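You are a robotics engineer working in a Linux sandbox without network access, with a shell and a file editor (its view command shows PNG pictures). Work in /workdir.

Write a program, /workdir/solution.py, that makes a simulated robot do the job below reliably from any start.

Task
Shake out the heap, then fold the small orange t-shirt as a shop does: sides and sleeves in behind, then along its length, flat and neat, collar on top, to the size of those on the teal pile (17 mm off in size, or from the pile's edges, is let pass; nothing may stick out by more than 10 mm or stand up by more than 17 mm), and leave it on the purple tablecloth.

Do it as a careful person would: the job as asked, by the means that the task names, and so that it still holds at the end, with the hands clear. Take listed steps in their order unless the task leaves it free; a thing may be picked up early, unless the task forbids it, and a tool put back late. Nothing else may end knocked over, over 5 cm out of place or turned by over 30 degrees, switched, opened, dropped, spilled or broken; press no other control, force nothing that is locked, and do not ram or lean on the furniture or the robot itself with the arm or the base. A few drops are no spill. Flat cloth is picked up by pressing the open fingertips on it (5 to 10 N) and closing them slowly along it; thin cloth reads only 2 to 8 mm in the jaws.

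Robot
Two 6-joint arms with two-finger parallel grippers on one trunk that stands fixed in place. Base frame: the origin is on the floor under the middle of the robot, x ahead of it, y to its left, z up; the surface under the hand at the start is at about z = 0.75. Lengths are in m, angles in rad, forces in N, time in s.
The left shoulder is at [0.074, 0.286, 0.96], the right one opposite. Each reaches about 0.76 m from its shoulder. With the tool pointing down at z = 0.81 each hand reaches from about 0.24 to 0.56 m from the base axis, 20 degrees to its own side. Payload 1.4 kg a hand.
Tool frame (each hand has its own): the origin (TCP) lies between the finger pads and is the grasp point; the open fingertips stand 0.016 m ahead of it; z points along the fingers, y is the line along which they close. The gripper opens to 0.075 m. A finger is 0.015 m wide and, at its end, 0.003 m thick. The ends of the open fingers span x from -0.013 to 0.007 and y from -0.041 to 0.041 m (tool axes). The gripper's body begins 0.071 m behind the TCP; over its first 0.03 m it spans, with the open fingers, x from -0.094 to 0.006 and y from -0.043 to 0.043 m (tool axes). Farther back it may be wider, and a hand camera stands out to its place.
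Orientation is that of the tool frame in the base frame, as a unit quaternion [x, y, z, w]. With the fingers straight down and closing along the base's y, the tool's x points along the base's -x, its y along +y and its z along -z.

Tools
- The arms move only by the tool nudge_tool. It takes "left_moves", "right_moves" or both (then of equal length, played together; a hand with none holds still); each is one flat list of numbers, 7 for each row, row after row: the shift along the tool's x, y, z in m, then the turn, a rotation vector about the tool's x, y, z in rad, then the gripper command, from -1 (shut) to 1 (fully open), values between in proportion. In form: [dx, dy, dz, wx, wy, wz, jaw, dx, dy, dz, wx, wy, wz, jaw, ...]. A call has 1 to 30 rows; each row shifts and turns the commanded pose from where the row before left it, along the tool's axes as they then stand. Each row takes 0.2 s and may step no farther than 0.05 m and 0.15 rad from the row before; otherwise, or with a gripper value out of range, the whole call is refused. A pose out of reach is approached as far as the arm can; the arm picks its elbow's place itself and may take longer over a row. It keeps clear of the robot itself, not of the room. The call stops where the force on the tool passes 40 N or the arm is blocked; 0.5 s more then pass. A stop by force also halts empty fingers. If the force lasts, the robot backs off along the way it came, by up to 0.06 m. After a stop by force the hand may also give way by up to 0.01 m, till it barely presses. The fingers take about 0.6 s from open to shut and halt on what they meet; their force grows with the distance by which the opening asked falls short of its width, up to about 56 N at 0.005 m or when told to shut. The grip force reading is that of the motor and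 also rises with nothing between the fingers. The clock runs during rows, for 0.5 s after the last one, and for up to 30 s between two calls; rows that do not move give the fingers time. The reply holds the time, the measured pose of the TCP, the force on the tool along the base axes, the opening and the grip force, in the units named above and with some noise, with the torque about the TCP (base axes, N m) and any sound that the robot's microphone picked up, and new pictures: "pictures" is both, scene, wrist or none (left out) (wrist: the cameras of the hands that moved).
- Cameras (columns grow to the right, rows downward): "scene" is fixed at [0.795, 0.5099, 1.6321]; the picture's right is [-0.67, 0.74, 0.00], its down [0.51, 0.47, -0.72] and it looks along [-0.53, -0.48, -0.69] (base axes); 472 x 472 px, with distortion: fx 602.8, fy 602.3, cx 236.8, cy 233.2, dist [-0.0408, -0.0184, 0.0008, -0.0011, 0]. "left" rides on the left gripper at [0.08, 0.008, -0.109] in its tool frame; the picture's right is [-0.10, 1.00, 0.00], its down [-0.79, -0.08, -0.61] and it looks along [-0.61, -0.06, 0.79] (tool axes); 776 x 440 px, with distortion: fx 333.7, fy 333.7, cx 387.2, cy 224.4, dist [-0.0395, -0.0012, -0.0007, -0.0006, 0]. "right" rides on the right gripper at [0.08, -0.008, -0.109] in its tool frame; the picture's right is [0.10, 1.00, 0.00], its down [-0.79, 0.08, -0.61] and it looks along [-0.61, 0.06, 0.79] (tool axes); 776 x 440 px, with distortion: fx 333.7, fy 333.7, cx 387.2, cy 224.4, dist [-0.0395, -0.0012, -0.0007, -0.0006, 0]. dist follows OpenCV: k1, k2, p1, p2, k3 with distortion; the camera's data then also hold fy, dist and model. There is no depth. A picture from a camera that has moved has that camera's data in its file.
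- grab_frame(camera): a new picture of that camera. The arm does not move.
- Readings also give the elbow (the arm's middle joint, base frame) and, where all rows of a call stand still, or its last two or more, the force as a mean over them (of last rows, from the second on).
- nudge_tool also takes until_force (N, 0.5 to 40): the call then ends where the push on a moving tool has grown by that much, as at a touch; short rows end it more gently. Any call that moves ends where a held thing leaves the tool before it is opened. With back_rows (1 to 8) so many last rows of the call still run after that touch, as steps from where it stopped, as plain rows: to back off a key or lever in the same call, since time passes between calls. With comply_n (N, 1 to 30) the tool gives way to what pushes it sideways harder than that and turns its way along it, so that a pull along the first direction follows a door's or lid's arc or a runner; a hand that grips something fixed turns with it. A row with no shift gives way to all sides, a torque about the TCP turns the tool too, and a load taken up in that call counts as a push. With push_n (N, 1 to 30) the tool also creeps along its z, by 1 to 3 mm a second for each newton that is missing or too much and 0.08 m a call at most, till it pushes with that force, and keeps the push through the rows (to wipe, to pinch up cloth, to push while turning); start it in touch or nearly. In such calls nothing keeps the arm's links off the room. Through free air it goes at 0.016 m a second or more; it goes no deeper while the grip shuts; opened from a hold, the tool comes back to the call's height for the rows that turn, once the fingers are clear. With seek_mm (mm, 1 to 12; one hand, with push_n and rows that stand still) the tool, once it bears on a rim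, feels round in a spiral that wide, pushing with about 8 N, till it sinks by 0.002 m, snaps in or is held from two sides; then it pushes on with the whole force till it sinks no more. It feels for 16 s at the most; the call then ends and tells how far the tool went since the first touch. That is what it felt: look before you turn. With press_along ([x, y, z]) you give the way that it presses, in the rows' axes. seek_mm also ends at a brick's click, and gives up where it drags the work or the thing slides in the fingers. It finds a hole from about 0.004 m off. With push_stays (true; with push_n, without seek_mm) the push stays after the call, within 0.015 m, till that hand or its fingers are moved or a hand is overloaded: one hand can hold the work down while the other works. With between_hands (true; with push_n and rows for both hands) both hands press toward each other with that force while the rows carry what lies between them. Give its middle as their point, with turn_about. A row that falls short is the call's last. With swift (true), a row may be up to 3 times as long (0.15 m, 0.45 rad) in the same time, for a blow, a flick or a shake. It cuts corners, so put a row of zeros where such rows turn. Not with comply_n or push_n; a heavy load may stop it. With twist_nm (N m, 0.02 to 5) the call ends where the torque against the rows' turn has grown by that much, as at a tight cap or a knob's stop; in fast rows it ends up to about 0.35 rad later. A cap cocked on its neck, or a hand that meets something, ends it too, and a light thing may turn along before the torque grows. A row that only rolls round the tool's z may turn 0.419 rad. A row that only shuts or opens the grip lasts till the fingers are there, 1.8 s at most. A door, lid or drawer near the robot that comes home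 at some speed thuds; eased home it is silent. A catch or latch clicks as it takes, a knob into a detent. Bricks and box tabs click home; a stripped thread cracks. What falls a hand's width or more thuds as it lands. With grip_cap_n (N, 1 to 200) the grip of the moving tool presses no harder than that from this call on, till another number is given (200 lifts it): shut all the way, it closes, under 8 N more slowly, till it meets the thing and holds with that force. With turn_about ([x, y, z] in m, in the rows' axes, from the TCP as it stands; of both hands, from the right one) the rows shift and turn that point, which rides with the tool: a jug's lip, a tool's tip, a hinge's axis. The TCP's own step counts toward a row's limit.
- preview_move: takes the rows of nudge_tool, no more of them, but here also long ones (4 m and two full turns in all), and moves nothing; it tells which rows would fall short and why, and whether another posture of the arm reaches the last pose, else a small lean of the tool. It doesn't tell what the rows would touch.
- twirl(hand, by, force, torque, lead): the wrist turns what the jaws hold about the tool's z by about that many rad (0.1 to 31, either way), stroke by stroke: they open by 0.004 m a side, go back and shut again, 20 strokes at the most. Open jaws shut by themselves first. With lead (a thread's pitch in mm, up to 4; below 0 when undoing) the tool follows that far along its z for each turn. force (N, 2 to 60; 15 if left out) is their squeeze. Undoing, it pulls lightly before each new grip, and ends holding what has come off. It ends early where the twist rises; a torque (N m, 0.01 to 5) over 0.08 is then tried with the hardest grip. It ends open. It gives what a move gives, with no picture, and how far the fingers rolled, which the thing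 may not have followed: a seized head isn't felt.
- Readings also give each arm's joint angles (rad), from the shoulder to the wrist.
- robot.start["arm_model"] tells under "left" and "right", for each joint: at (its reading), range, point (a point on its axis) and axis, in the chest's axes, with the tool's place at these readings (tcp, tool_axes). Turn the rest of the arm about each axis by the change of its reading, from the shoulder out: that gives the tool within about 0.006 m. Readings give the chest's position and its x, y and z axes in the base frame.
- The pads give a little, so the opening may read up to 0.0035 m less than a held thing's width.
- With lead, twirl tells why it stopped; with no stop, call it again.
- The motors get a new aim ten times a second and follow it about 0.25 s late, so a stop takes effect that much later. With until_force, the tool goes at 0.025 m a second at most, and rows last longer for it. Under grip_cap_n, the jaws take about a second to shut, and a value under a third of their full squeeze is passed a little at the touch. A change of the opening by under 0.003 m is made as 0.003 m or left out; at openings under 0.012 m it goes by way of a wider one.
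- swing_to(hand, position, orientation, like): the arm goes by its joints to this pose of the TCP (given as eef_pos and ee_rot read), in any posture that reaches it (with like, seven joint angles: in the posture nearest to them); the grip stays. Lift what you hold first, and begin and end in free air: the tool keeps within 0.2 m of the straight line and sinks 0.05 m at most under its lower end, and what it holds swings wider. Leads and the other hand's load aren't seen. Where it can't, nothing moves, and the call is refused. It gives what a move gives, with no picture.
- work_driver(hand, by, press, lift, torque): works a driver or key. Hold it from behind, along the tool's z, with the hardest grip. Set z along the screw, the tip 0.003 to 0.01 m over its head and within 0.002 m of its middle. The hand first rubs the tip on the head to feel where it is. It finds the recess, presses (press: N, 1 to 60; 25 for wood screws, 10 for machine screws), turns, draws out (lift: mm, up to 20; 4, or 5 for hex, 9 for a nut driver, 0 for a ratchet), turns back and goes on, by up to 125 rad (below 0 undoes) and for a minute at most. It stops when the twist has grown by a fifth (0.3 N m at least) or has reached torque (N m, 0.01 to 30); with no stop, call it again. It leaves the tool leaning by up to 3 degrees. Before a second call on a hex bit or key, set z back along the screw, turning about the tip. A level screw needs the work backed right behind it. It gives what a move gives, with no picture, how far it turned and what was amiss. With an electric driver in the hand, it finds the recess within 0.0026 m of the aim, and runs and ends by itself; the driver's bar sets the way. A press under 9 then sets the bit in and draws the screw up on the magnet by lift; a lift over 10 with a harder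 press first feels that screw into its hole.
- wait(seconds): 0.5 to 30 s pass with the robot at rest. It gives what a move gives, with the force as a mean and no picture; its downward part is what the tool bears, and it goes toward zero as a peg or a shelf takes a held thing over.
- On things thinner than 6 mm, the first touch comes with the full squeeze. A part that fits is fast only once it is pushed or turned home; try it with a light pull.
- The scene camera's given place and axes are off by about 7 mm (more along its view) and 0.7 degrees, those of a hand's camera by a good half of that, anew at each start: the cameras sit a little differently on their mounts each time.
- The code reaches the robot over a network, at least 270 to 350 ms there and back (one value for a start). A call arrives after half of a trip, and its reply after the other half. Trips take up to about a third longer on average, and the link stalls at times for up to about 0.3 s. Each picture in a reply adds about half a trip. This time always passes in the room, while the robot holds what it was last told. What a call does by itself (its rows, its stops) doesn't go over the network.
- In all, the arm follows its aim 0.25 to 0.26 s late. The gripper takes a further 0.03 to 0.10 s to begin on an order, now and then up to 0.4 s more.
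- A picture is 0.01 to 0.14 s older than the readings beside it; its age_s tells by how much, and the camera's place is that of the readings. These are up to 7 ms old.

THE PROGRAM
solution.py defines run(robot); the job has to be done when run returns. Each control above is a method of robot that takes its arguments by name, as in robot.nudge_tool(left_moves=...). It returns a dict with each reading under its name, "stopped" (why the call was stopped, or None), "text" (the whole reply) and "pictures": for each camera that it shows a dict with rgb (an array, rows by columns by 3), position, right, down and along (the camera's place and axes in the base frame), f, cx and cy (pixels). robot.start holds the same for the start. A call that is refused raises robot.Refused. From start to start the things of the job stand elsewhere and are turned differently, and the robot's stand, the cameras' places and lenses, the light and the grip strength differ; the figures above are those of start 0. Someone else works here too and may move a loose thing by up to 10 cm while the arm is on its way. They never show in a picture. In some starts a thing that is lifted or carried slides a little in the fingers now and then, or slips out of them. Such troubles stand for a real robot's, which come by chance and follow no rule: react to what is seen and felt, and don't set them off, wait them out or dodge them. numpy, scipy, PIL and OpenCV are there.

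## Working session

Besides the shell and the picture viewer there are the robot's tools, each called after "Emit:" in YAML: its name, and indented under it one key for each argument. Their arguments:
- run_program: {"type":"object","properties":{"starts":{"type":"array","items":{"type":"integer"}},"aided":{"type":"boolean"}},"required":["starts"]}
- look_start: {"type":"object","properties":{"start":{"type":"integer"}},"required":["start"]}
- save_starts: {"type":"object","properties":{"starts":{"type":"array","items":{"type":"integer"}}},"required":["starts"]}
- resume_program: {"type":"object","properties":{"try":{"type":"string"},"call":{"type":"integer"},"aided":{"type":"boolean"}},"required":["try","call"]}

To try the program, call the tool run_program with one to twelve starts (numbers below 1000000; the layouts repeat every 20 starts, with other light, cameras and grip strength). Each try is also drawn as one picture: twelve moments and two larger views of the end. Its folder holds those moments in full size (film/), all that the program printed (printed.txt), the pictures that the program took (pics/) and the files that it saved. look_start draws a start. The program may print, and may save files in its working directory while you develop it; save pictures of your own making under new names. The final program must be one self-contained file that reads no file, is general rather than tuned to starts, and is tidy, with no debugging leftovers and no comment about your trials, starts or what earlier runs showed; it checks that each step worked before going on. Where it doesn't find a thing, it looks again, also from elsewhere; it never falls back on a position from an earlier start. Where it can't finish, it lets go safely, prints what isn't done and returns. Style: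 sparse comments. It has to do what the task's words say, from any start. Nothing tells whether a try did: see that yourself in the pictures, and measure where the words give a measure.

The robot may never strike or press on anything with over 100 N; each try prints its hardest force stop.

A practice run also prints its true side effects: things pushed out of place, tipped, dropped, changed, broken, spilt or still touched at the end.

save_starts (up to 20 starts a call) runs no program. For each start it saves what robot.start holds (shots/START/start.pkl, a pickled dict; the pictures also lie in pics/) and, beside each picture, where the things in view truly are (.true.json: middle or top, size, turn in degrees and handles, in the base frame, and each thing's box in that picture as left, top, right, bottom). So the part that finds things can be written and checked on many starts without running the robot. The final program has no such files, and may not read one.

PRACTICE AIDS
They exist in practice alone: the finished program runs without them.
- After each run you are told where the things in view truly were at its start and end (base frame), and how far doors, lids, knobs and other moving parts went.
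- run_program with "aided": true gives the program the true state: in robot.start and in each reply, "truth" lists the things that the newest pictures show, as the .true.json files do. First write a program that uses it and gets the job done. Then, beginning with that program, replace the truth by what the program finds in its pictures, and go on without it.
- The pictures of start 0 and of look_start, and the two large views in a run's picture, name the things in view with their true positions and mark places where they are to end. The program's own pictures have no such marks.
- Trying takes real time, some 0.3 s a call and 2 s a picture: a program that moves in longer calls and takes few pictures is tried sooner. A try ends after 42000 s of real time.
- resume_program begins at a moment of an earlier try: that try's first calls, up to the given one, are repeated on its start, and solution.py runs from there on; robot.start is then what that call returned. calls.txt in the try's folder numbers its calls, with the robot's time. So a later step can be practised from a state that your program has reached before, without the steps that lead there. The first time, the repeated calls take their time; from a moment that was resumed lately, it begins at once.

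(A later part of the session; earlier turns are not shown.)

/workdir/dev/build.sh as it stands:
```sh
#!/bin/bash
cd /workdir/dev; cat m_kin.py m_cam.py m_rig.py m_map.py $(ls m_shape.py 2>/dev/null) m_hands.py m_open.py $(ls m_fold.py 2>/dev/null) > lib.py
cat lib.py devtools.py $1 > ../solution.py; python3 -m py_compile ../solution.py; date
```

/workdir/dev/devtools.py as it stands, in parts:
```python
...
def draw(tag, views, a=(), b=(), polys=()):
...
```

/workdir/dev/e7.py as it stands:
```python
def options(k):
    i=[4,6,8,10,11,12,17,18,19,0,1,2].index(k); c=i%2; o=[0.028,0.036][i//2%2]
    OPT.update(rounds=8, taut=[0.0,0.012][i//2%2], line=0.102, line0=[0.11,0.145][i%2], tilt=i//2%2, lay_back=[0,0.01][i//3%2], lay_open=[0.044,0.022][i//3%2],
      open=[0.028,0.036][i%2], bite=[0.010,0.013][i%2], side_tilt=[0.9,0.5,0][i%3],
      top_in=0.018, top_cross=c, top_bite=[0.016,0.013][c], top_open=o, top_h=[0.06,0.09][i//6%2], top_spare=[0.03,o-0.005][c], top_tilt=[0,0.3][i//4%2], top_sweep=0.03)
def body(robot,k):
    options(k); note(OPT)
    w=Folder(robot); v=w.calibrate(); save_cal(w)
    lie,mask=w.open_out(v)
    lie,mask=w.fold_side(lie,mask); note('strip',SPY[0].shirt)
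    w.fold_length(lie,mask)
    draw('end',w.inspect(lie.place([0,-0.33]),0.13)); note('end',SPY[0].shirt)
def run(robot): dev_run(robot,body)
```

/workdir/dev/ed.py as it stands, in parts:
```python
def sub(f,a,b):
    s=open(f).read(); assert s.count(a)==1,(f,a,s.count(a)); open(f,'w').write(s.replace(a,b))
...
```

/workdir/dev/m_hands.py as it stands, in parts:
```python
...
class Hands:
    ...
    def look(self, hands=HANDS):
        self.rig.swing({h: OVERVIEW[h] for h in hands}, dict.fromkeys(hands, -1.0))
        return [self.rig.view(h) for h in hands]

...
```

```bash
cd /workdir/dev; cat m_kin.py m_map.py m_shape.py devtools.py t1.py
```

```text
import itertools

import cv2
import numpy as np
from scipy import ndimage, sparse
from scipy.optimize import least_squares, minimize
from scipy.spatial import cKDTree
from scipy.spatial.transform import Rotation

HANDS = ("left", "right")
SIDE = {"left": 1, "right": -1}
OTHER = {"left": "right", "right": "left"}
DOWN = np.diag([-1.0, 1.0, -1.0])
UP = np.array([0.0, 0.0, 1.0])
TIP = 0.016
OPT = {}  # DEV


def unit(v):
    return np.asarray(v, float) / max(np.linalg.norm(v), 1e-9)


def turn(vector):
    return cv2.Rodrigues(np.asarray(vector, float))[0]


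def turn_of(matrix):
    return Rotation.from_matrix(matrix).as_rotvec()


def across(v):
    return np.array([-v[1], v[0]])


def heading(v):
    return np.arctan2(v[1], v[0])


def wrap(angle):
    return (angle + np.pi) % (2 * np.pi) - np.pi


def at(xy, z):
    return np.array([xy[0], xy[1], z], float)


class Arm:
    """Geometry of one arm. Postures are (yaw, shoulder, elbow, pitch, swivel, roll)."""

    def __init__(self, model, chest):
        used = [i for i, axis in enumerate(model["axis"]) if any(axis)]
        self.used = used
        self.axes = np.array([unit(model["axis"][i]) for i in used])
        self.points = np.array(model["point"])[used] + chest
        self.tcp = np.array(model["tcp"]) + chest
        self.tool = Rotation.from_matrix(np.array(model["tool_axes"]).T).as_matrix()
        self.zero = np.array(model["at"])[used]
        self.limits = np.array(model["range"])[used]
        square = np.array([0, 0, np.pi / 2, 0, np.pi / 2, 0])
        self.tcp, self.tool, self.points, self.axes = self.chain(square)
        self.zero = square
        self.signs = np.sign(self.axes.sum(axis=1))
        wrist = np.array([self.points[4, 0], *self.points[5, 1:]])
        self.wrist_to_tcp = self.tool.T @ (self.tcp - wrist)
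        self.links = [complex(*(b - a)[[0, 2]]) for a, b in zip(self.points[:4], [*self.points[1:4], wrist])]
        self.base = self.points[0, :2]

    def chain(self, q):
        rot, shift, points, axes = np.eye(3), np.zeros(3), [], []
        for axis, point, angle in zip(self.axes, self.points, q - self.zero):
            points.append(rot @ point + shift)
            axes.append(rot @ axis)
            rot = rot @ turn(axis * angle)
            shift = points[-1] - rot @ point
        return rot @ self.tcp + shift, rot @ self.tool, np.array(points), np.array(axes)

    def solve(self, p, rot):
        """The posture for a pose, and how far the elbow then is from straight."""
        wrist = p - rot @ self.wrist_to_tcp
        yaw = heading(wrist[:2] - self.base)
        m = turn(-yaw * UP) @ rot @ self.tool.T
        pitch = np.arctan2(-m[2, 0], m[0, 0])
        hip, upper, fore, hand = self.links
        goal = complex(np.linalg.norm(wrist[:2] - self.base), wrist[2] - self.points[0, 2])
        goal -= hip + hand * np.exp(-1j * pitch)
        cos_bend = (abs(goal) ** 2 - abs(upper) ** 2 - abs(fore) ** 2) / (2 * abs(upper * fore))
        bend = np.arccos(np.clip(cos_bend, -1, 1))
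        elbow = bend - np.angle(upper / fore)
        shoulder = np.angle((upper + fore * np.exp(-1j * elbow)) / goal)
        swivel, roll = np.arcsin(np.clip(m[1, 0], -1, 1)), np.arctan2(-m[1, 2], m[1, 1])
        return self.zero + self.signs * [yaw, shoulder, elbow, wrap(pitch - shoulder - elbow), swivel, roll], bend

    def reaches(self, p, rot, margin=0.06):
        q, bend = self.solve(p, rot)
        return bend > 0.2 + 3 * margin and np.all((q > self.limits[:, 0] + margin) & (q < self.limits[:, 1] - margin))


CELL = 0.002
ORIGIN = np.array([0.1, -0.68])
GRID = ORIGIN + CELL * np.moveaxis(np.indices((400, 540)), 0, -1)


def cell_of(xy):
    return (np.asarray(xy)[..., :2] - ORIGIN) / CELL


def lookup(field, xy):
    return ndimage.map_coordinates(field, np.moveaxis(np.atleast_2d(cell_of(xy)), -1, 0), float, order=1, mode="nearest")


def top_down(view, image, height):
    return view.sample(image, np.dstack([GRID, np.full(GRID.shape[:2], TABLE + height)]))


def disc(radius):
    size = 2 * int(round(radius / CELL)) + 1
    return cv2.getStructuringElement(cv2.MORPH_ELLIPSE, (size, size))


def largest(mask):
    labels, count = ndimage.label(mask)
    return labels == 1 + np.argmax(np.bincount(labels.ravel())[1:]) if count else mask


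def outline(mask):
    contours = cv2.findContours(mask.astype(np.uint8), cv2.RETR_EXTERNAL, cv2.CHAIN_APPROX_NONE)[0]
    return ORIGIN + CELL * max(contours, key=len)[:, 0, ::-1]


def is_orange(rgb):
    r, g, b = np.moveaxis(cv2.GaussianBlur(rgb.astype(np.float32), (0, 0), 0.6) + 3, -1, 0)
    core = (r > 1.75 * b) & (g > 1.05 * b) & (r > 1.2 * g)
    return (r > 1.3 * b) & (cv2.dilate(core.astype(np.uint8), np.ones((5, 5))) > 0)


def is_teal(rgb):
    r, g, b = np.moveaxis(cv2.GaussianBlur(rgb.astype(np.float32), (0, 0), 0.6) + 3, -1, 0)
    return (g > 1.2 * r) & (b > 1.1 * r) & (g > 0.78 * b) & (b > 0.7 * g)


def survey(views, height=0.006):
    """The cells that some view shows as orange, and those that some view shows as bare tablecloth."""
    seen, bare = np.zeros((2, *GRID.shape[:2]), bool)
    for view in views:
        orange = is_orange(view.rgb)
        purple = (cv2.dilate(is_purple(view.rgb).astype(np.uint8), np.ones((7, 7))) > 0) & ~orange
        seen |= top_down(view, orange * view.free, height) > 0.5
        bare |= top_down(view, purple * view.free, height) > 0.5
    return seen, bare


def footprint(views, height=0.006):
    seen, bare = survey(views, height)
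    labels, count = ndimage.label(cv2.morphologyEx((seen & ~bare).astype(np.uint8), cv2.MORPH_OPEN, disc(0.002)))
    table = np.zeros(bare.shape, np.uint8)
    if bare.any():
        cv2.fillConvexPoly(table, cv2.convexHull(np.argwhere(bare)[:, ::-1]), 1)
    sizes = np.bincount(labels[cv2.erode(table, disc(0.02)) > 0], minlength=count + 2)[1:]
    if sizes.max() * CELL ** 2 < 0.001:
        raise Setback("the shirt is not in view")
    return ndimage.binary_fill_holes(labels == 1 + sizes.argmax())


class Corner:
    """A tip of the outline, the way it points, and the share of cloth around it."""

    def __init__(self, tip, outward, fullness=0.5, bite=0.017, crosswise=False):
        self.tip, self.outward, self.fullness = tip, outward, fullness
        self.grip, self.yaw = tip - bite * outward, heading(outward) - crosswise * np.pi / 2


def corners(mask):
    edge = outline(mask)
    fullness = sum(lookup(cv2.filter2D(mask.astype(np.float32), -1, disc(r) / disc(r).sum()), edge) for r in (0.016, 0.036)) / 2
    cloth, found = GRID[mask], []
    for i in np.argsort(fullness):
        if fullness[i] < 0.46 and all(np.linalg.norm(edge[i] - c.tip) > 0.035 for c in found):
            near = cloth[np.linalg.norm(cloth - edge[i], axis=1) < 0.036]
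            found.append(Corner(edge[i], unit(edge[i] - near.mean(axis=0)), fullness[i]))
    return found


def local_shift(mask, view, point):
    """How far the cloth around a point lies from where the mask has it, and how well it then agrees."""
    seen, bare = survey([view])
    i, j = np.round(cell_of(point)).astype(int) + 50
    patch = np.pad(seen.astype(np.float32) - bare, 50)[i - 22:i + 23, j - 22:j + 23] * disc(0.044)
    around = np.pad(2 * mask.astype(np.float32) - 1, 50)[i - 32:i + 33, j - 32:j + 33]
    shifts = CELL * (10 - np.moveaxis(np.indices((21, 21)), 0, -1))
    scores = cv2.matchTemplate(around, patch, cv2.TM_CCORR) / max(np.abs(patch).sum(), 400) - np.linalg.norm(shifts, axis=2)
    return shifts.reshape(-1, 2)[scores.argmax()], scores.max() * (np.sum(patch > 0) > 100)


# Half of a child's t-shirt, from the hem to the collar, measured from the middle of the neck.
HALF = np.array([[0.155, -0.42], [0.159, -0.181], [0.195, -0.19], [0.25, -0.105], [0.2, -0.069], [0.135, -0.038],
                 [0.061, -0.003], [0.052, 0.008], [0.028, -0.004]])
HEM, CUFF, SLEEVE = HALF[0], HALF[2:4].mean(axis=0), HALF[3]


def dense(polygon, step=0.006):
    return np.concatenate([np.linspace(a, b, 1 + int(np.linalg.norm(b - a) / step), endpoint=False)
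                           for a, b in zip(polygon, np.roll(polygon, -1, axis=0))])


PATTERN = dense(np.r_[HALF, HALF[::-1] * [-1, 1]])


def on_hem(offset):
    return np.array([offset, HEM[1]])


def on_shoulder(offset):
    return np.array([offset, np.interp(abs(offset), *HALF[6:2:-1].T)])


def filled(polygons):
    canvas = np.zeros(GRID.shape[:2], np.uint8)
    for polygon in polygons:
        cv2.fillPoly(canvas, [np.round(16 * cell_of(polygon)[:, ::-1]).astype(np.int32)], 1, shift=4)
    return canvas.view(bool)


def middle(mask):
    moments = cv2.moments(mask.astype(np.uint8), True)
    return ORIGIN + CELL * np.array([moments["m01"], moments["m10"]]) / moments["m00"]


class Lie:
    """The pattern as it lies on the table: (x, y, angle), and (angle, offset) of one crease if it is doubled over."""

    def __init__(self, shape, values, mask=None):
        self.shape, self.values = shape, np.array(values, float)
        self.axes = turn(values[2] * UP)[:2, :2].T
        self.creased = len(values) > 3
        self.normal, self.offset = (turn(values[3] * UP)[:2, 0], values[4]) if self.creased else (np.zeros(2), 1)
        if mask is not None:
            own = self.silhouette()
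            self.match = np.count_nonzero(own & mask) / np.count_nonzero(own | mask)

    def beyond(self, points):
        return (points @ self.normal - self.offset)[..., None]

    def place(self, points):
        points = np.asarray(points, float)
        return self.values[:2] + (points - 2 * np.maximum(self.beyond(points), 0) * self.normal) @ self.axes

    def silhouette(self):
        limits = (np.maximum, np.minimum)[:1 + self.creased]
        return filled([self.place(self.shape - limit(self.beyond(self.shape), 0) * self.normal) for limit in limits])

    def refined(self, mask):
        steps = np.diag([0.015, 0.015, 0.08, 0.08, 0.015][:len(self.values)])
        best = minimize(lambda v: -Lie(self.shape, v, mask).match, self.values, method="Nelder-Mead",
                        options={"initial_simplex": [self.values, *(self.values + steps)], "xatol": 5e-4, "fatol": 5e-4})
        return Lie(self.shape, best.x, mask)

    def doubled(self, point, slack):
        facing = point - 2 * self.beyond(point) * self.normal
        inside = cv2.pointPolygonTest(self.shape.astype(np.float32), tuple(facing), True)
        return np.linalg.norm(facing - point) > slack and inside > -0.025

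    def way(self, point, direction):
        return unit(self.place(point) - self.place(point - 0.005 * np.asarray(direction)))

    def free_edge(self, point, outward, mask):
        """The spot of the outline that is this point of the pattern's edge, if no other layer lies there."""
        outward, offsets = self.way(point, outward), outline(mask) - self.place(point)
        near = offsets[(np.abs(offsets @ across(outward)) < CELL) & (np.abs(offsets @ outward) < 0.035)]
        if self.doubled(point, 0.02) or not len(near):
            return None
        return Corner(self.place(point) + np.max(near @ outward) * outward, outward)

    def free_corner(self, point, tips):
        """The tip of the outline that is this corner of the pattern, if no other layer lies there."""
        if self.doubled(point, 0.09):
            return None
        near = [c for c in tips if np.linalg.norm(c.tip - self.place(point)) < 0.055]
        return min(near, key=lambda c: np.linalg.norm(c.tip - self.place(point)) + 0.15 * c.fullness, default=None)


def fit_lie(mask, shape=PATTERN, crease=(), angles=np.radians(range(0, 360, 15))):
    centre = middle(Lie(shape, [0.5, 0.1, 0, *crease]).silhouette()) - [0.5, 0.1]
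    tries = [Lie(shape, [*(middle(mask) - turn(a * UP)[:2, :2] @ centre), a, *crease], mask) for a in angles]
    return max((lie.refined(mask) for lie in sorted(tries, key=lambda lie: -lie.match)[:2]), key=lambda lie: lie.match)


def recognise(mask):
    lies = [fit_lie(mask)]
    for a, b in ((SLEEVE, SLEEVE), (HEM, SLEEVE), (SLEEVE, HEM)):
        normal = unit(across(a - b * [-1, 1]))
        lies.append(fit_lie(mask, crease=(heading(normal), normal @ a)))
    lies += [fit_lie(mask, crease=(angle, 0.11)) for angle in (0, np.pi)]
    return max(lies, key=lambda lie: lie.match - 0.04 * lie.creased)


def shows_print(views, mask):
    inner = cv2.erode(mask.astype(np.uint8), disc(0.02)) > 0
    return np.sum(inner & ~survey(views)[0]) * CELL ** 2 > 0.0006


def edge_between(mask, a, b, band=0.025):
    """The two points moved sideways onto the straight line that fits the outline between them."""
    along, length = unit(b - a), np.linalg.norm(b - a)
    t, off = ((outline(mask) - a) @ np.array([along, across(along)]).T).T
    near = (t > 0.01) & (t < length - 0.01) & (np.abs(off) < band)
    if near.sum() < 0.3 * length / CELL:
        raise Setback("an edge of the shirt is not where it should be")
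    share, off = t[near] / length, off[near]
    ends = least_squares(lambda e: e[0] + (e[1] - e[0]) * share - off, [np.median(off)] * 2, loss="soft_l1", f_scale=0.001).x
    return np.array([a, b]) + np.outer(ends, across(along))


import os, pickle, time, traceback, json
np.set_printoptions(precision=3, suppress=True, linewidth=200)
_LOG = open('log.txt', 'a', buffering=1)
def log(*a): print(*a, file=_LOG)
class Spy:
    def __init__(s, robot):
        s.r = robot; s.start = dict(robot.start); s.Refused = robot.Refused; s.n = 0; s.t0 = time.time(); s.rec = []; s.shirt = None; s.tag = ''
        if 'arm_model' not in s.start:
            s.start['arm_model'] = pickle.load(open('/workdir/shots/0/start.pkl', 'rb'))['arm_model']
        s.see(s.start)
    def see(s, r):
        for t in r.get('truth') or []:
            if 'orange' in t['name']: s.shirt = t; return t
    def __getattr__(s, name):
        def f(**k):
            r = getattr(s.r, name)(**k); s.n += 1; t = s.see(r)
            o = f"#{s.n} [{time.time()-s.t0:5.0f}|{r.get('time',0):6.1f}] {name[:5]} {s.tag} " + ' '.join(f"{a}={len(b)//7 if a.endswith('moves') else b}" for a, b in k.items())
            for h in HANDS:
                if h + '_moves' in k and h + '_eef_pos' in r: o += f" | {h[0]} {np.array(r[h+'_eef_pos'])} F={r[h+'_wrist_force']} w={r[h+'_width']*1000:.1f} g={r[h+'_grip_force']}"
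            extra = [l for l in r['text'].split('\n') if not l.startswith(('left_', 'right_', 'chest', 'time', 'left joints', 'right joints'))]
            log(o, *extra)
            if t and name == 'grab_frame': log('      truth', t['own_corners'], t.get('neck'), t['lies_open'], t['top_z'])
            s.rec.append((s.n, name, k, s.tag, {a: ({c: {x: y for x, y in p.items() if x != 'rgb'} for c, p in b.items()} if a == 'pictures' else b) for a, b in r.items()}))
            return r
        return f
    def save(s): pickle.dump(s.rec, open('rec.pkl', 'wb'))
def layout(robot):
    p = (robot.start['pictures'].get('scene') or robot.grab_frame(camera='scene')['pictures']['scene'])['position']
    return int(np.argmin([np.linalg.norm(p - json.load(open(f'/workdir/shots/{i}/pics/000_scene.json'))['position']) for i in range(20)]))
cv2.setNumThreads(1)
note = log
SPY = []; _DN = [0]
def draw(tag, views, a=(), b=(), polys=()):
    _DN[0] += 1; name = f'd{_DN[0]:02d}_{tag}'; t = SPY[0].shirt if SPY else None
    if 'hover' not in tag: pickle.dump(([dict(v.__dict__, flex=None, free=np.packbits(v.free), rgb=cv2.imencode('.png', v.rgb)[1]) for v in views], t, SPY[0].n), open(name + '.pkl', 'wb'))
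    im = top_down(views[0], views[0].rgb, 0.006).astype(np.uint8)
    px = lambda p: tuple(int(round(x)) for x in cell_of(np.array(p))[::-1])
    for cs, col in ((a, (255, 255, 255)), (b, (0, 255, 0))):
        for c in cs: cv2.line(im, px(c.tip), px(c.tip + 0.025 * c.outward), col)
    for P in polys: cv2.polylines(im, [np.array([px(p) for p in P])], True, (0, 255, 255))
    im = np.ascontiguousarray(im[::-1, ::-1])
    if t:
        for k, p in zip('ABSTn', t['own_corners'] + [t['neck']]):
            u, v = px(p); cv2.putText(im, k, (im.shape[1] - u - 4, im.shape[0] - v + 4), 0, 0.4, (0, 0, 0))
    cv2.putText(im, f'{os.path.basename(os.getcwd())} {name} #{SPY[0].n}', (60, 70), 0, 0.5, (255, 255, 255))
    cv2.imwrite(name + '.png', im[..., ::-1]); log('   ->', name)
def dev_run(robot, body):
    k = layout(robot) if robot.start['time'] == 0 else -1
    robot = Spy(robot); SPY.append(robot); log(os.getcwd(), k)
    try: body(robot, k)
    except Exception: log(traceback.format_exc())
    finally: robot.save(); log('END cpu', round(time.process_time()))
def save_cal(w): pickle.dump({h: w.rig.flex[h].values for h in HANDS}, open('cal.pkl', 'wb'))
def load_cal(w, run):
    for h, v in pickle.load(open(f'/workdir/runs/{run}/cal.pkl', 'rb')).items():
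        w.rig.flex[h].values = v; w.rig.arms[h].limits = w.rig.arms[h].limits + v[:6, None]
    w.rig.take_readings(HANDS); save_cal(w)
def snap(tag, rig, hands=HANDS):
    _DN[0] += 1
    for h in hands: cv2.imwrite(f's{_DN[0]:02d}_{tag}_{h}.png', np.asarray(rig.robot.grab_frame(camera=h)['pictures'][h]['rgb'], np.uint8)[..., ::-1])
from fake import *
from lib import *
import time,sys
np.set_printoptions(suppress=True,precision=3)
src=open('e7.py').read(); draw=lambda *a,**k:None; note=lib.note=print; lib.snap=save_cal=draw
class S: shirt=dict(lies_open=0,neck=[0,0,1])
SPY=lib.SPY=[S]; exec(src); options(int(sys.argv[1])); OPT.update(eval('dict(%s)'%sys.argv[2])); options=draw
lib.calibrate=lambda *a:0; lib.local_shift=lambda *a:(np.zeros(2),1); lib.survey=lambda *a:np.zeros((2,400,540),bool)
tri=lambda *p:filled([np.array(p)])
clip=lambda a,b:np.c_[np.clip(PATTERN[:,0],a,b),PATTERN[:,1]]
L=Lie(PATTERN,[0.315,-0.29,np.pi-0.04,0,0.093]).silhouette()
M=[tri([0.33,0.24],[0.3,0.08],[0.44,0.1]),tri([0.3,-0.2],[0.4,-0.2],[0.38,0.12]),Lie(PATTERN,[0.14,-0.215,np.pi/2+0.08,np.pi/2,-0.115]).silhouette(),np.load('diag.npy'),L,L,
 Lie(clip(-0.095,0.095),[0.315,-0.29,np.pi-0.04]).silhouette()]
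footprint=lib.footprint=lambda *a:M.pop(0)
lib.shows_print=lambda *a:len(M)==2
Folder.stretch=lambda s:0.47
body(Fake(verbose=len(sys.argv)>3),0)
print(time.process_time())
```

```bash
cd /workdir/dev; cat m_cam.py dv.py tl.py sm.sh ed.py fake.py; ls ../runs | tail -20
```

```text
TABLE = 0.75
SHUT_FINGERS = np.array([[170, 440], [190, 350], [258, 335], [272, 285], [362, 172], [410, 172], [502, 285],
                         [516, 335], [600, 365], [620, 440]])
OPEN_FINGERS = np.array([[170, 440], [110, 350], [160, 260], [620, 260], [680, 345], [620, 440]])


class Flex:
    """How far an arm and its camera truly are from the readings: joint offsets, sag, play and the camera's mount."""

    SPREAD = np.array([0.01] * 3 + [0.04] * 3 + [0.002, 0.003, 0.01, 0.01] + [0.003] * 4 + [0.005] * 3 + [0.003] * 3)

    def __init__(self, arm):
        self.arm = arm
        self.values = np.zeros(len(self.SPREAD))

    def joint_terms(self, q):
        _, rot, points, axes = self.arm.chain(q)
        centres = np.array([points[1:3].mean(0), points[2:4].mean(0), points[4], points[5], points[5] + 0.05 * rot[:, 2]])
        weights = np.outer([12, 9, 4.5, 4, 6], -UP)
        torque = np.array([np.cross(centres[j - 1:] - points[j], weights[j - 1:]).sum(0) @ axes[j] for j in range(1, 5)])
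        loaded = np.eye(6)[:, 1:5]
        return np.c_[np.eye(6), loaded * torque, loaded * np.tanh(torque / 0.1)]

    def motion(self, q):
        """Rotation and shift that take what is read at posture q to where it truly is."""
        p0, rot0 = self.arm.chain(q)[:2]
        p1, rot1 = self.arm.chain(q + self.joint_terms(q) @ self.values[:-6])[:2]
        return rot1 @ rot0.T, p1 - rot1 @ rot0.T @ p0

    def camera(self, q, position, axes):
        tool = self.arm.chain(q)[1]
        rot, shift = self.motion(q)
        return rot @ (position + tool @ self.values[-3:]) + shift, rot @ turn(tool @ self.values[-6:-3]) @ axes

    def camera_slopes(self, q, position):
        _, tool, points, axes = self.arm.chain(q)
        return np.c_[np.c_[axes, np.cross(axes, position - points)].T @ self.joint_terms(q), np.kron(np.eye(2), tool)]


class View:
    """A hand camera's picture with the camera's corrected place."""

    def __init__(self, picture, hand, q, width, flex):
        self.rgb, self.hand, self.q, self.flex = np.asarray(picture["rgb"], np.uint8), hand, q, flex
        self.matrix = np.array([[picture["f"], 0, picture["cx"]], [0, picture.get("fy", picture["f"]), picture["cy"]], [0, 0, 1]])
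        self.dist = np.array(picture.get("dist", np.zeros(5)), float)
        axes = np.array([picture["right"], picture["down"], picture["along"]]).T
        self.read = np.array(picture["position"]), Rotation.from_matrix(axes).as_matrix()
        fingers = SHUT_FINGERS if width < 0.012 else OPEN_FINGERS
        self.free = cv2.fillPoly(np.ones(self.rgb.shape[:2], np.uint8), [fingers], 0)
        self.place(np.zeros(6))

    def place(self, extra):
        position, axes = self.flex.camera(self.q, *self.read)
        self.position, self.axes = position + extra[3:], turn(extra[:3]) @ axes

    def rays(self, pixels):
        flat = cv2.undistortPoints(np.reshape(pixels, (-1, 1, 2)).astype(float), self.matrix, self.dist)[:, 0]
        rays = np.c_[flat, np.ones(len(flat))]
        return rays / np.linalg.norm(rays, axis=1, keepdims=True)

    def pixels(self, points):
        local = (points - self.position) @ self.axes
        x, y = (local[..., i] / np.maximum(local[..., 2], 1e-3) for i in (0, 1))
        r = np.minimum(x * x + y * y, 3.5)
        k1, k2, p1, p2, k3 = self.dist
        gain = 1 + r * (k1 + r * (k2 + r * k3)) + np.clip(2 * (p1 * y + p2 * x), -0.1, 0.1)
        return np.stack([(x * gain + p2 * r) * self.matrix[0, 0] + self.matrix[0, 2],
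                         (y * gain + p1 * r) * self.matrix[1, 1] + self.matrix[1, 2]], axis=-1)

    def sample(self, image, points):
        pixels = np.clip(self.pixels(points), -9, 9999).astype(np.float32)
        return cv2.remap(image.astype(np.float32), pixels, None, cv2.INTER_LINEAR)


def is_purple(rgb):
    r, g, b = np.moveaxis(cv2.GaussianBlur(rgb.astype(np.float32), (0, 0), 1.5) + 2, -1, 0)
    return (b > 1.25 * g) & (r > 0.8 * g) & (r * b > 1.6 * g * g) & (r < 2.2 * g) & (b > 30)


def features(view):
    grey = np.log(view.rgb.mean(axis=2, dtype=np.float32) + 8)
    detail = cv2.GaussianBlur(grey, (0, 0), 0.8) - cv2.GaussianBlur(grey, (0, 0), 10)
    detail /= np.sqrt(cv2.GaussianBlur(detail ** 2, (0, 0), 10)) + 0.004
    sift = cv2.SIFT_create(2000, contrastThreshold=0.02, enable_precise_upscale=True)
    keys, codes = sift.detectAndCompute(np.clip(128 + 45 * detail, 0, 255).astype(np.uint8), view.free)
    pixels = np.array([k.pt for k in keys])
    room = ndimage.distance_transform_edt(is_purple(view.rgb))[tuple(pixels.astype(int).T[::-1])]
    on_table = room > np.array([4 + 1.5 * k.size for k in keys])
    return view.rays(pixels), np.sqrt(codes / codes.sum(axis=1, keepdims=True)), on_table


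def match_views(views):
    """Pairs of rays that show the same spot: view numbers, rays, and whether the spot is on the tablecloth."""
    found = [features(view) for view in views]
    rng, rows = np.random.default_rng(0), []
    for i, j in zip(*np.triu_indices(len(views), 1)):
        (rays_i, codes_i, table_i), (rays_j, codes_j, table_j) = found[i], found[j]
        likeness = codes_i @ codes_j.T
        own, other = np.arange(len(likeness)), likeness.argmax(axis=1)
        best = likeness[own, other]
        mutual = best >= likeness.max(axis=0)[other]
        likeness[own, other] = 0
        own = own[mutual & (1 - best < 0.65 * (1 - likeness.max(axis=1)))]
        if len(own) < 12:
            continue
        a, b = rays_i[own], rays_j[other[own]]
        agree = cv2.findEssentialMat(a[:, :2] / a[:, 2:], b[:, :2] / b[:, 2:], np.eye(3), cv2.RANSAC, 0.999, 0.006)[1]
        if agree is None or agree.sum() < 10:
            continue
        own = rng.permutation(own[agree[:, 0] > 0])
        flat = table_i[own] & table_j[other[own]]
        rows += [(i, j, *rays_i[k], *rays_j[other[k]], kind) for kind in (0, 1) for k in own[flat == kind][:40]]
    rows = np.reshape(rows, (-1, 9))
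    return rows[:, :2].astype(int), rows[:, 2:8].reshape(-1, 2, 3), rows[:, 8] > 0


def ray_misses(rays, origins, on_table):
    """In pixels: how far two rays pass each other, and how far from the table top they meet."""
    a, b, base = rays[:, 0], rays[:, 1], origins[:, 1] - origins[:, 0]
    apart = np.sum(np.cross(a, b) * base, 1) / np.sqrt(np.sum(np.cross(base, a) ** 2 + np.cross(base, b) ** 2, 1) + 1e-5)
    towards = a * ((TABLE - origins[:, 0, 2]) / np.minimum(a[:, 2], -0.1))[:, None] - base
    along = np.cross(np.cross(base, b), b)
    off = np.sum(towards * along, 1) / np.linalg.norm(towards, axis=1) / (np.linalg.norm(along, axis=1) + 0.003)
    return 330 * np.r_[apart, 0.7 * off[on_table]]


def calibrate(views, flex):
    """Fits both arms' Flex so that all views agree; returns the number of spots that then match."""
    pairs, rays, on_table = match_views(views)
    rows = np.r_[pairs, pairs[on_table]]
    size = len(Flex.SPREAD)
    spread = np.r_[Flex.SPREAD, Flex.SPREAD, np.tile([0.0015] * 3 + [0.0005] * 3, len(views))]
    slopes = np.c_[np.zeros((6 * len(views), 2 * size)), np.eye(6 * len(views))]
    for i, view in enumerate(views):
        first = size * HANDS.index(view.hand)
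        slopes[6 * i:6 * i + 6, first:first + size] = view.flex.camera_slopes(view.q, view.position)
    values = np.zeros(len(spread))
    for scale in (30, 15, 8, 4, 2, 1.5, 1, 1, 0.7, 0.7, 0.7, 0.7, 0.7):
        flex["left"].values, flex["right"].values = values[:2 * size].reshape(2, size).copy()
        for view, extra in zip(views, values[2 * size:].reshape(-1, 6)):
            view.place(extra)
        world = np.einsum("nkij,nkj->nki", np.array([v.axes for v in views])[pairs], rays)
        origins = np.array([v.position for v in views])[pairs]
        misses = ray_misses(world, origins, on_table)
        jacobian = np.zeros((len(misses), 6 * len(views)))
        for k, nudge in enumerate(1e-6 * np.eye(6).reshape(6, 2, 3)):
            column = 6 * rows[:, k // 3] + k % 3
            for offset, moved in ((0, (world + np.cross(nudge, world), origins)), (3, (world, origins + nudge))):
                jacobian[np.arange(len(rows)), column + offset] = 1e6 * (ray_misses(*moved, on_table) - misses)
        jacobian = jacobian @ slopes * spread
        weighted = jacobian.T / (1 + (misses / scale) ** 2)
        values -= spread * np.linalg.solve(weighted @ jacobian + np.eye(len(spread)), weighted @ misses + values / spread)
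    return int(np.sum(np.abs(misses) < 1.5))
import pickle,glob,cv2,numpy as np
import lib
from lib import *
from vis import tile
lib.note=print; lib.draw=lambda *a,**k:None
np.set_printoptions(precision=3,suppress=True,linewidth=180)
def loadv(f):
    f=sorted(glob.glob('/workdir/runs/'+f+'*.pkl'))[0] if not f.startswith('/') else f
    ds,t,n=pickle.load(open(f,'rb')); vs=[]
    for d in ds:
        v=View.__new__(View); v.__dict__.update(d); v.rgb=cv2.imdecode(d['rgb'],1); v.free=np.unpackbits(d['free']).reshape(v.rgb.shape[:2]); vs.append(v)
    return vs,t,n
def orth(v,x,y,res=0.001,h=0.005,grid=True):
    X,Y=np.meshgrid(np.arange(x[1],x[0],-res),np.arange(y[1],y[0],-res),indexing='ij')
    px=np.clip(v.pixels(np.stack([X,Y,np.full_like(X,0.75+h)],-1)),-9,9999).astype(np.float32)
    return cv2.remap(v.rgb,px,None,cv2.INTER_CUBIC)
A='/workdir/pics/a.png'
#!/usr/bin/env python3
import sys,glob,numpy as np
from PIL import Image
from vis import tile
n=int(sys.argv[1]); sc=float(sys.argv[2])
fs=[f for a in sys.argv[3:] for f in sorted(glob.glob('/workdir/runs/'+a))]
ims=[np.array(Image.open(f).convert('RGB')) for f in fs]
ims=[i[55:,40:500] if i.shape[:2]==(400,540) else i for i in ims]
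tile(ims,n,'/workdir/pics/a.png',sc); print(len(fs))
#!/bin/bash
cd /workdir/runs; for d in $(ls -d $1_start* | sort -V); do echo -n "== ${d#*start}: "; grep -E "^(${2:-SETBACK|span|look|again|END|[A-Za-z.]*Error|[a-z_.]*Setback})" $d/log.txt | sed -E 's/np.float64//g; s/ \[[^]]*\]$//; s/creased True/C/; s/creased False/F/; s/ print False//; s/print True/P/' | cut -c1-${3:-90} | tr '\n' ';'; echo; done
def sub(f,a,b):
    s=open(f).read(); assert s.count(a)==1,(f,a,s.count(a)); open(f,'w').write(s.replace(a,b))
def span(f,a,b,new):
    s=open(f).read(); i=s.index(a); j=s.index(b,i+1) if b else len(s); open(f,'w').write(s[:i]+new+s[j:])
# kinematic stand-in for the robot, to catch refused rows and unreachable poses offline
import pickle,numpy as np
from scipy.spatial.transform import Rotation as Rot
import lib
lib.note=lambda *a:None; lib.draw=lambda *a,**k:None
class Fake:
    Refused=ValueError
    def __init__(s,n=0,verbose=True):
        s.start=pickle.load(open(f'/workdir/shots/{n}/start.pkl','rb')); s.s=dict(s.start); s.v=verbose
        s.arms={h:lib.Arm(s.start['arm_model'][h],s.start['chest position']) for h in lib.HANDS}
    def grab_frame(s,camera): return s.start
    def nudge_tool(s,**k):
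        d=dict(s.s); P={h:(np.array(d[h+'_eef_pos']),Rot.from_quat(d[h+'_ee_rot']).as_matrix()) for h in lib.HANDS}
        rows={h:np.reshape(k[h+'_moves'],(-1,7)) for h in lib.HANDS if h+'_moves' in k}; n=len(list(rows.values())[0]); m=3 if k.get('swift') else 1; warn=set(); gap=1; cam=1
        for i in range(n):
            for h,r in rows.items():
                r=r[i]; assert np.linalg.norm(r[:3])<=0.05*m and np.linalg.norm(r[3:6])<=0.15*m and abs(r[6])<=1
                p,R=P[h]; P[h]=p,R=p+R@r[:3],R@lib.turn(r[3:6]); d[h+'_width']=max(0.002,(r[6]+1)*0.0375)
                if not s.arms[h].reaches(p,R,0): warn.add(h+' REACH')
                if lib.body_gap(p,R)<0.01: warn.add(h+' MOUNT')
                cam=min(cam,(p+R@[0.08,0,-0.109])[2]-0.75)
            gap=min(gap,lib.gap_between(*(lib.Rig.balls(s,h,*P[h]) for h in P)))
        for h in rows:
            p,R=P[h]; d[h+'_eef_pos']=p; d[h+'_ee_rot']=Rot.from_matrix(R).as_quat(); d[h+'_joint angles']=np.insert(s.arms[h].solve(p,R)[0],2,0)
        d['time']+=n*0.2+0.9; s.s=d
        if s.v or warn or gap<0.02 or cam<0.04: print(n,*[f"{h[0]}{P[h][0].round(2)} z{P[h][1][:,2].round(1)} x{P[h][1][:,0].round(1)}" for h in rows],'gap %.2f cam %.2f'%(gap,cam),*warn)
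        return d
011_start2
011_start3
011_start4
011_start5
011_start6
011_start7
011_start8
011_start9
012_start0
012_start1
012_start10
012_start11
012_start12
012_start17
012_start18
012_start19
012_start2
012_start4
012_start6
012_start8
```

```bash
cd /workdir/dev; python3 - <<'E'
from ed import *
sub('e7.py',"    draw('end',w.inspect","    w.look(); draw('end',w.inspect")
E
./build.sh e7.py; python3 t1.py 11 "" | tail -20
```

```text
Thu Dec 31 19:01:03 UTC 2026
  hover right [ 0.41  -0.259] [0. 0.] 1 yaw -94 out -94 lean 0
lengthwise [-0.102 -0.022 -0.102 -0.42 ] 0.364 0.369
  hang 0.364 0.364
look 0.977 creased True print False open 0 [ 0.306 -0.29   3.077  0.024  0.084]
line [ 0.239  0.135  0.223 -0.255] [0.094 0.085]
  hover left [0.476 0.102] [0. 0.] 1 yaw -94 out -4 lean 0
  hover right [ 0.556 -0.189] [0. 0.] 1 yaw -94 out -4 lean 0
  widths [0.002, 0.002]
  folded to [0.416 0.104 0.78 ] [ 0.312 -0.179  0.78 ] [0.416 0.104 0.78 ] [ 0.312 -0.179  0.78 ]
again 0.995 [ 0.315 -0.29   3.102]
strip {'lies_open': 0, 'neck': [0, 0, 1]}
edges [ 0.237  0.133  0.221 -0.256  0.427  0.126  0.411 -0.264] widths [0.19 0.19] len 0.4292878773793144
line [ 0.229 -0.065  0.419 -0.073]
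  hover left [ 0.241 -0.262] [0. 0.] 1 yaw -82 out -92 lean 33
  hover right [ 0.391 -0.266] [0. 0.] 1 yaw -82 out -92 lean 0
  widths [0.002, 0.002]
  folded to [0.255 0.104 0.783] [0.405 0.096 0.783] [0.255 0.104 0.783] [0.405 0.096 0.783]
6 l[0.26 0.13 0.86] z[ 0.1 -0.8 -0.6] x[-0.1  0.6 -0.8] r[0.41 0.13 0.86] z[ 0.2 -0.  -1. ] x[-0.5  0.8 -0.1] gap 0.02 cam 0.05
end {'lies_open': 0, 'neck': [0, 0, 1]}
14.366335399
```

Emit:
run_program:
  starts: [4,6,8,10,11,12,17,18,19,0,1,2]
  aided: true

```text
start 4: the program ran to its end; ended at 252 s after 112 calls; force stops 0; side effects: tee child is still touched; picture: runs/013_start4/film.png
truly, at the start (base frame, m): purple tablecloth top [0.48, -0.14, 0.75], turned -90.0 degrees; small orange t-shirt middle [0.375, 0.148, 0.784], its own corners (two of the hem, then the upper outer ends) [[0.305, 0.14, 0.752], [0.363, 0.151, 0.751], [0.409, 0.051, 0.751], [0.323, 0.224, 0.751]], the middle of its top edge [0.463, 0.126, 0.752], 19% lying open; folded teal t-shirt middle [0.686, 0.072, 0.781], turned -62.0 degrees; folded teal t-shirt middle [0.688, 0.06, 0.76], turned -64.0 degrees
truly, at the end (base frame, m): purple tablecloth top [0.48, -0.14, 0.75], turned -90.0 degrees; small orange t-shirt middle [0.328, -0.111, 0.759], its own corners (two of the hem, then the upper outer ends) [[0.394, 0.095, 0.754], [0.291, 0.111, 0.756], [0.341, -0.226, 0.759], [0.292, -0.221, 0.763]], the middle of its top edge [0.3, -0.29, 0.758], 57% lying open
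truly, parts that move: perfume bottle trigger turns from 0 (shut) to 16 (open) degrees: -0 at the start, -0 to -0 on the way, -0 at the end

start 6: the program ran to its end; ended at 251 s after 111 calls; force stops 0; side effects: none; picture: runs/013_start6/film.png
truly, at the start (base frame, m): purple tablecloth top [0.48, -0.14, 0.75], turned -90.0 degrees; small orange t-shirt middle [0.375, 0.148, 0.784], its own corners (two of the hem, then the upper outer ends) [[0.305, 0.14, 0.752], [0.363, 0.151, 0.751], [0.409, 0.051, 0.751], [0.323, 0.224, 0.751]], the middle of its top edge [0.463, 0.126, 0.752], 19% lying open; folded teal t-shirt middle [0.664, 0.122, 0.781], turned -77.0 degrees; folded teal t-shirt middle [0.666, 0.12, 0.76], turned -79.0 degrees
truly, at the end (base frame, m): purple tablecloth top [0.48, -0.14, 0.75], turned -90.0 degrees; small orange t-shirt middle [0.331, 0.046, 0.761], its own corners (two of the hem, then the upper outer ends) [[0.24, 0.153, 0.752], [0.391, 0.123, 0.758], [0.318, 0.095, 0.757], [0.341, 0.058, 0.766]], the middle of its top edge [0.33, 0.159, 0.752], 31% lying open
truly, parts that move: perfume bottle trigger turns from 0 (shut) to 16 (open) degrees: -0 at the start, -0 to -0 on the way, -0 at the end

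start 8: the program ran to its end; ended at 352 s after 156 calls; force stops 0; side effects: none; picture: runs/013_start8/film.png
truly, at the start (base frame, m): purple tablecloth top [0.48, -0.14, 0.75], turned -90.0 degrees; small orange t-shirt middle [0.375, 0.148, 0.784], its own corners (two of the hem, then the upper outer ends) [[0.305, 0.14, 0.752], [0.363, 0.151, 0.751], [0.409, 0.051, 0.751], [0.323, 0.224, 0.751]], the middle of its top edge [0.463, 0.126, 0.752], 19% lying open
truly, at the end (base frame, m): purple tablecloth top [0.48, -0.14, 0.75], turned -90.0 degrees; small orange t-shirt middle [0.325, 0.047, 0.762], its own corners (two of the hem, then the upper outer ends) [[0.283, 0.144, 0.761], [0.401, 0.136, 0.761], [0.31, 0.071, 0.755], [0.359, 0.083, 0.759]], the middle of its top edge [0.336, 0.099, 0.778], 28% lying open
truly, parts that move: perfume bottle trigger turns from 0 (shut) to 16 (open) degrees: -0 at the start, -0 to -0 on the way, -0 at the end

start 10: the program ran to its end; ended at 278 s after 118 calls; force stops 0; side effects: none; picture: runs/013_start10/film.png
truly, at the start (base frame, m): purple tablecloth top [0.48, -0.14, 0.75], turned -90.0 degrees; small orange t-shirt middle [0.375, 0.148, 0.784], its own corners (two of the hem, then the upper outer ends) [[0.305, 0.14, 0.752], [0.363, 0.151, 0.751], [0.409, 0.051, 0.751], [0.323, 0.224, 0.751]], the middle of its top edge [0.463, 0.126, 0.752], 19% lying open; folded teal t-shirt middle [0.661, 0.094, 0.781], turned -106.0 degrees; folded teal t-shirt middle [0.657, 0.086, 0.76], turned -109.0 degrees
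truly, at the end (base frame, m): purple tablecloth top [0.48, -0.14, 0.75], turned -90.0 degrees; small orange t-shirt middle [0.324, -0.093, 0.757], its own corners (two of the hem, then the upper outer ends) [[0.292, 0.137, 0.757], [0.428, 0.118, 0.768], [0.323, -0.189, 0.769], [0.333, -0.207, 0.755]], the middle of its top edge [0.305, -0.287, 0.752], 59% lying open

start 11: the program ran to its end; ended at 328 s after 142 calls; force stops 0; side effects: tee child is still touched; picture: runs/013_start11/film.png
truly, at the start (base frame, m): purple tablecloth top [0.48, -0.14, 0.75], turned -90.0 degrees; small orange t-shirt middle [0.375, 0.148, 0.784], its own corners (two of the hem, then the upper outer ends) [[0.305, 0.14, 0.752], [0.363, 0.151, 0.751], [0.409, 0.051, 0.751], [0.323, 0.224, 0.751]], the middle of its top edge [0.463, 0.126, 0.752], 19% lying open; folded teal t-shirt middle [0.669, 0.161, 0.781], turned -76.0 degrees; folded teal t-shirt middle [0.671, 0.159, 0.76], turned -79.0 degrees
truly, at the end (base frame, m): purple tablecloth top [0.48, -0.14, 0.75], turned -90.0 degrees; small orange t-shirt middle [0.348, -0.098, 0.757], its own corners (two of the hem, then the upper outer ends) [[0.269, 0.135, 0.755], [0.442, 0.116, 0.765], [0.353, -0.212, 0.768], [0.356, -0.222, 0.757]], the middle of its top edge [0.331, -0.284, 0.764], 61% lying open
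truly, parts that move: perfume bottle trigger turns from 0 (shut) to 16 (open) degrees: -0 at the start, -0 to -0 on the way, -0 at the end

start 12: the program ran to its end; ended at 273 s after 121 calls; force stops 0; side effects: none; picture: runs/013_start12/film.png
truly, at the start (base frame, m): purple tablecloth top [0.48, -0.14, 0.75], turned -90.0 degrees; small orange t-shirt middle [0.375, 0.148, 0.784], its own corners (two of the hem, then the upper outer ends) [[0.305, 0.14, 0.752], [0.363, 0.151, 0.751], [0.409, 0.051, 0.751], [0.323, 0.224, 0.751]], the middle of its top edge [0.463, 0.126, 0.752], 19% lying open; folded teal t-shirt middle [0.665, 0.121, 0.781], turned -70.0 degrees; folded teal t-shirt middle [0.667, 0.115, 0.76], turned -73.0 degrees
truly, at the end (base frame, m): purple tablecloth top [0.48, -0.14, 0.75], turned -90.0 degrees; small orange t-shirt middle [0.345, -0.106, 0.759], its own corners (two of the hem, then the upper outer ends) [[0.306, 0.122, 0.763], [0.429, 0.102, 0.752], [0.358, -0.166, 0.766], [0.359, -0.209, 0.764]], the middle of its top edge [0.314, -0.295, 0.752], 56% lying open

start 17: the program ran to its end; ended at 328 s after 140 calls; force stops 0; side effects: none; picture: runs/013_start17/film.png
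truly, at the start (base frame, m): purple tablecloth top [0.48, -0.14, 0.75], turned -90.0 degrees; small orange t-shirt middle [0.375, 0.148, 0.784], its own corners (two of the hem, then the upper outer ends) [[0.305, 0.14, 0.752], [0.363, 0.151, 0.751], [0.409, 0.051, 0.751], [0.323, 0.224, 0.751]], the middle of its top edge [0.463, 0.126, 0.752], 19% lying open; folded teal t-shirt middle [0.649, 0.114, 0.781], turned -89.0 degrees; folded teal t-shirt middle [0.648, 0.106, 0.76], turned -92.0 degrees
truly, at the end (base frame, m): purple tablecloth top [0.48, -0.14, 0.75], turned -90.0 degrees; small orange t-shirt middle [0.333, -0.099, 0.758], its own corners (two of the hem, then the upper outer ends) [[0.304, 0.135, 0.767], [0.399, 0.113, 0.772], [0.32, -0.2, 0.775], [0.338, -0.21, 0.763]], the middle of its top edge [0.312, -0.293, 0.752], 59% lying open
truly, parts that move: perfume bottle trigger turns from 0 (shut) to 16 (open) degrees: -0 at the start, -0 to -0 on the way, -0 at the end

start 18: the program ran to its end; ended at 314 s after 140 calls; force stops 0; side effects: none; picture: runs/013_start18/film.png
truly, at the start (base frame, m): purple tablecloth top [0.48, -0.14, 0.75], turned -90.0 degrees; small orange t-shirt middle [0.375, 0.148, 0.784], its own corners (two of the hem, then the upper outer ends) [[0.305, 0.14, 0.752], [0.363, 0.151, 0.751], [0.409, 0.051, 0.751], [0.323, 0.224, 0.751]], the middle of its top edge [0.463, 0.126, 0.752], 19% lying open; folded teal t-shirt middle [0.659, 0.101, 0.781], turned -118.0 degrees; folded teal t-shirt middle [0.652, 0.099, 0.76], turned -121.0 degrees
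truly, at the end (base frame, m): purple tablecloth top [0.48, -0.14, 0.75], turned -90.0 degrees; small orange t-shirt middle [0.342, -0.089, 0.757], its own corners (two of the hem, then the upper outer ends) [[0.299, 0.143, 0.759], [0.436, 0.12, 0.772], [0.345, -0.187, 0.764], [0.37, -0.2, 0.756]], the middle of its top edge [0.323, -0.284, 0.752], 60% lying open; folded teal t-shirt middle [0.652, 0.099, 0.76], turned -121.0 degrees
truly, parts that move: perfume bottle trigger turns from 0 (shut) to 16 (open) degrees: -0 at the start, -0 to -0 on the way, -0 at the end

start 19: the program ran to its end; ended at 438 s after 180 calls; force stops 0; side effects: none; picture: runs/013_start19/film.png
truly, at the start (base frame, m): purple tablecloth top [0.48, -0.14, 0.75], turned -90.0 degrees; small orange t-shirt middle [0.375, 0.148, 0.784], its own corners (two of the hem, then the upper outer ends) [[0.305, 0.14, 0.752], [0.363, 0.151, 0.751], [0.409, 0.051, 0.751], [0.323, 0.224, 0.751]], the middle of its top edge [0.463, 0.126, 0.752], 19% lying open; folded teal t-shirt middle [0.682, 0.119, 0.781], turned -72.0 degrees; folded teal t-shirt middle [0.684, 0.114, 0.76], turned -74.0 degrees
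truly, at the end (base frame, m): purple tablecloth top [0.48, -0.14, 0.75], turned -90.0 degrees; small orange t-shirt middle [0.355, -0.102, 0.758], its own corners (two of the hem, then the upper outer ends) [[0.425, 0.036, 0.752], [0.268, 0.107, 0.774], [0.35, -0.195, 0.759], [0.581, -0.211, 0.754]], the middle of its top edge [0.327, -0.289, 0.752], 66% lying open

start 0: the program ran to its end; ended at 294 s after 118 calls; force stops 0; side effects: none; picture: runs/013_start0/film.png
truly, at the start (base frame, m): purple tablecloth top [0.48, -0.14, 0.75], turned -90.0 degrees; small orange t-shirt middle [0.365, 0.132, 0.784], its own corners (two of the hem, then the upper outer ends) [[0.435, 0.139, 0.752], [0.377, 0.129, 0.751], [0.331, 0.229, 0.751], [0.417, 0.056, 0.751]], the middle of its top edge [0.277, 0.154, 0.752], 20% lying open
truly, at the end (base frame, m): purple tablecloth top [0.48, -0.14, 0.75], turned -90.0 degrees; small orange t-shirt middle [0.343, -0.103, 0.757], its own corners (two of the hem, then the upper outer ends) [[0.292, 0.136, 0.759], [0.4, 0.099, 0.768], [0.34, -0.215, 0.768], [0.363, -0.217, 0.755]], the middle of its top edge [0.323, -0.296, 0.752], 58% lying open
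truly, parts that move: perfume bottle trigger turns from 0 (shut) to 16 (open) degrees: -0 at the start, -0 to -0 on the way, -0 at the end

start 1: the program ran to its end; ended at 385 s after 167 calls; force stops 0; side effects: none; picture: runs/013_start1/film.png
truly, at the start (base frame, m): purple tablecloth top [0.48, -0.14, 0.75], turned -90.0 degrees; small orange t-shirt middle [0.365, 0.132, 0.784], its own corners (two of the hem, then the upper outer ends) [[0.435, 0.139, 0.752], [0.377, 0.129, 0.751], [0.331, 0.229, 0.751], [0.417, 0.056, 0.751]], the middle of its top edge [0.277, 0.154, 0.752], 20% lying open; folded teal t-shirt middle [0.711, 0.139, 0.781], turned -102.0 degrees; folded teal t-shirt middle [0.707, 0.128, 0.76], turned -104.0 degrees
truly, at the end (base frame, m): purple tablecloth top [0.48, -0.14, 0.75], turned -90.0 degrees; small orange t-shirt middle [0.332, 0.057, 0.763], its own corners (two of the hem, then the upper outer ends) [[0.292, 0.148, 0.755], [0.409, 0.139, 0.76], [0.337, 0.068, 0.755], [0.342, 0.075, 0.767]], the middle of its top edge [0.339, 0.119, 0.777], 28% lying open
truly, parts that move: perfume bottle trigger turns from 0 (shut) to 16 (open) degrees: -0 at the start, -0 to -0 on the way, -0 at the end

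start 2: the program ran to its end; ended at 158 s after 74 calls; force stops 0; side effects: none; picture: runs/013_start2/film.png
truly, at the start (base frame, m): purple tablecloth top [0.48, -0.14, 0.75], turned -90.0 degrees; small orange t-shirt middle [0.365, 0.132, 0.784], its own corners (two of the hem, then the upper outer ends) [[0.435, 0.139, 0.752], [0.377, 0.129, 0.751], [0.331, 0.229, 0.751], [0.417, 0.056, 0.751]], the middle of its top edge [0.277, 0.154, 0.752], 20% lying open; folded teal t-shirt middle [0.711, 0.134, 0.781], turned -94.0 degrees; folded teal t-shirt middle [0.709, 0.122, 0.76], turned -96.0 degrees
truly, at the end (base frame, m): purple tablecloth top [0.48, -0.14, 0.75], turned -90.0 degrees; small orange t-shirt middle [0.281, -0.304, 0.783], its own corners (two of the hem, then the upper outer ends) [[0.265, -0.35, 0.755], [0.31, -0.286, 0.751], [0.214, -0.186, 0.759], [0.287, -0.313, 0.751]], the middle of its top edge [0.252, -0.253, 0.752], 20% lying open
```

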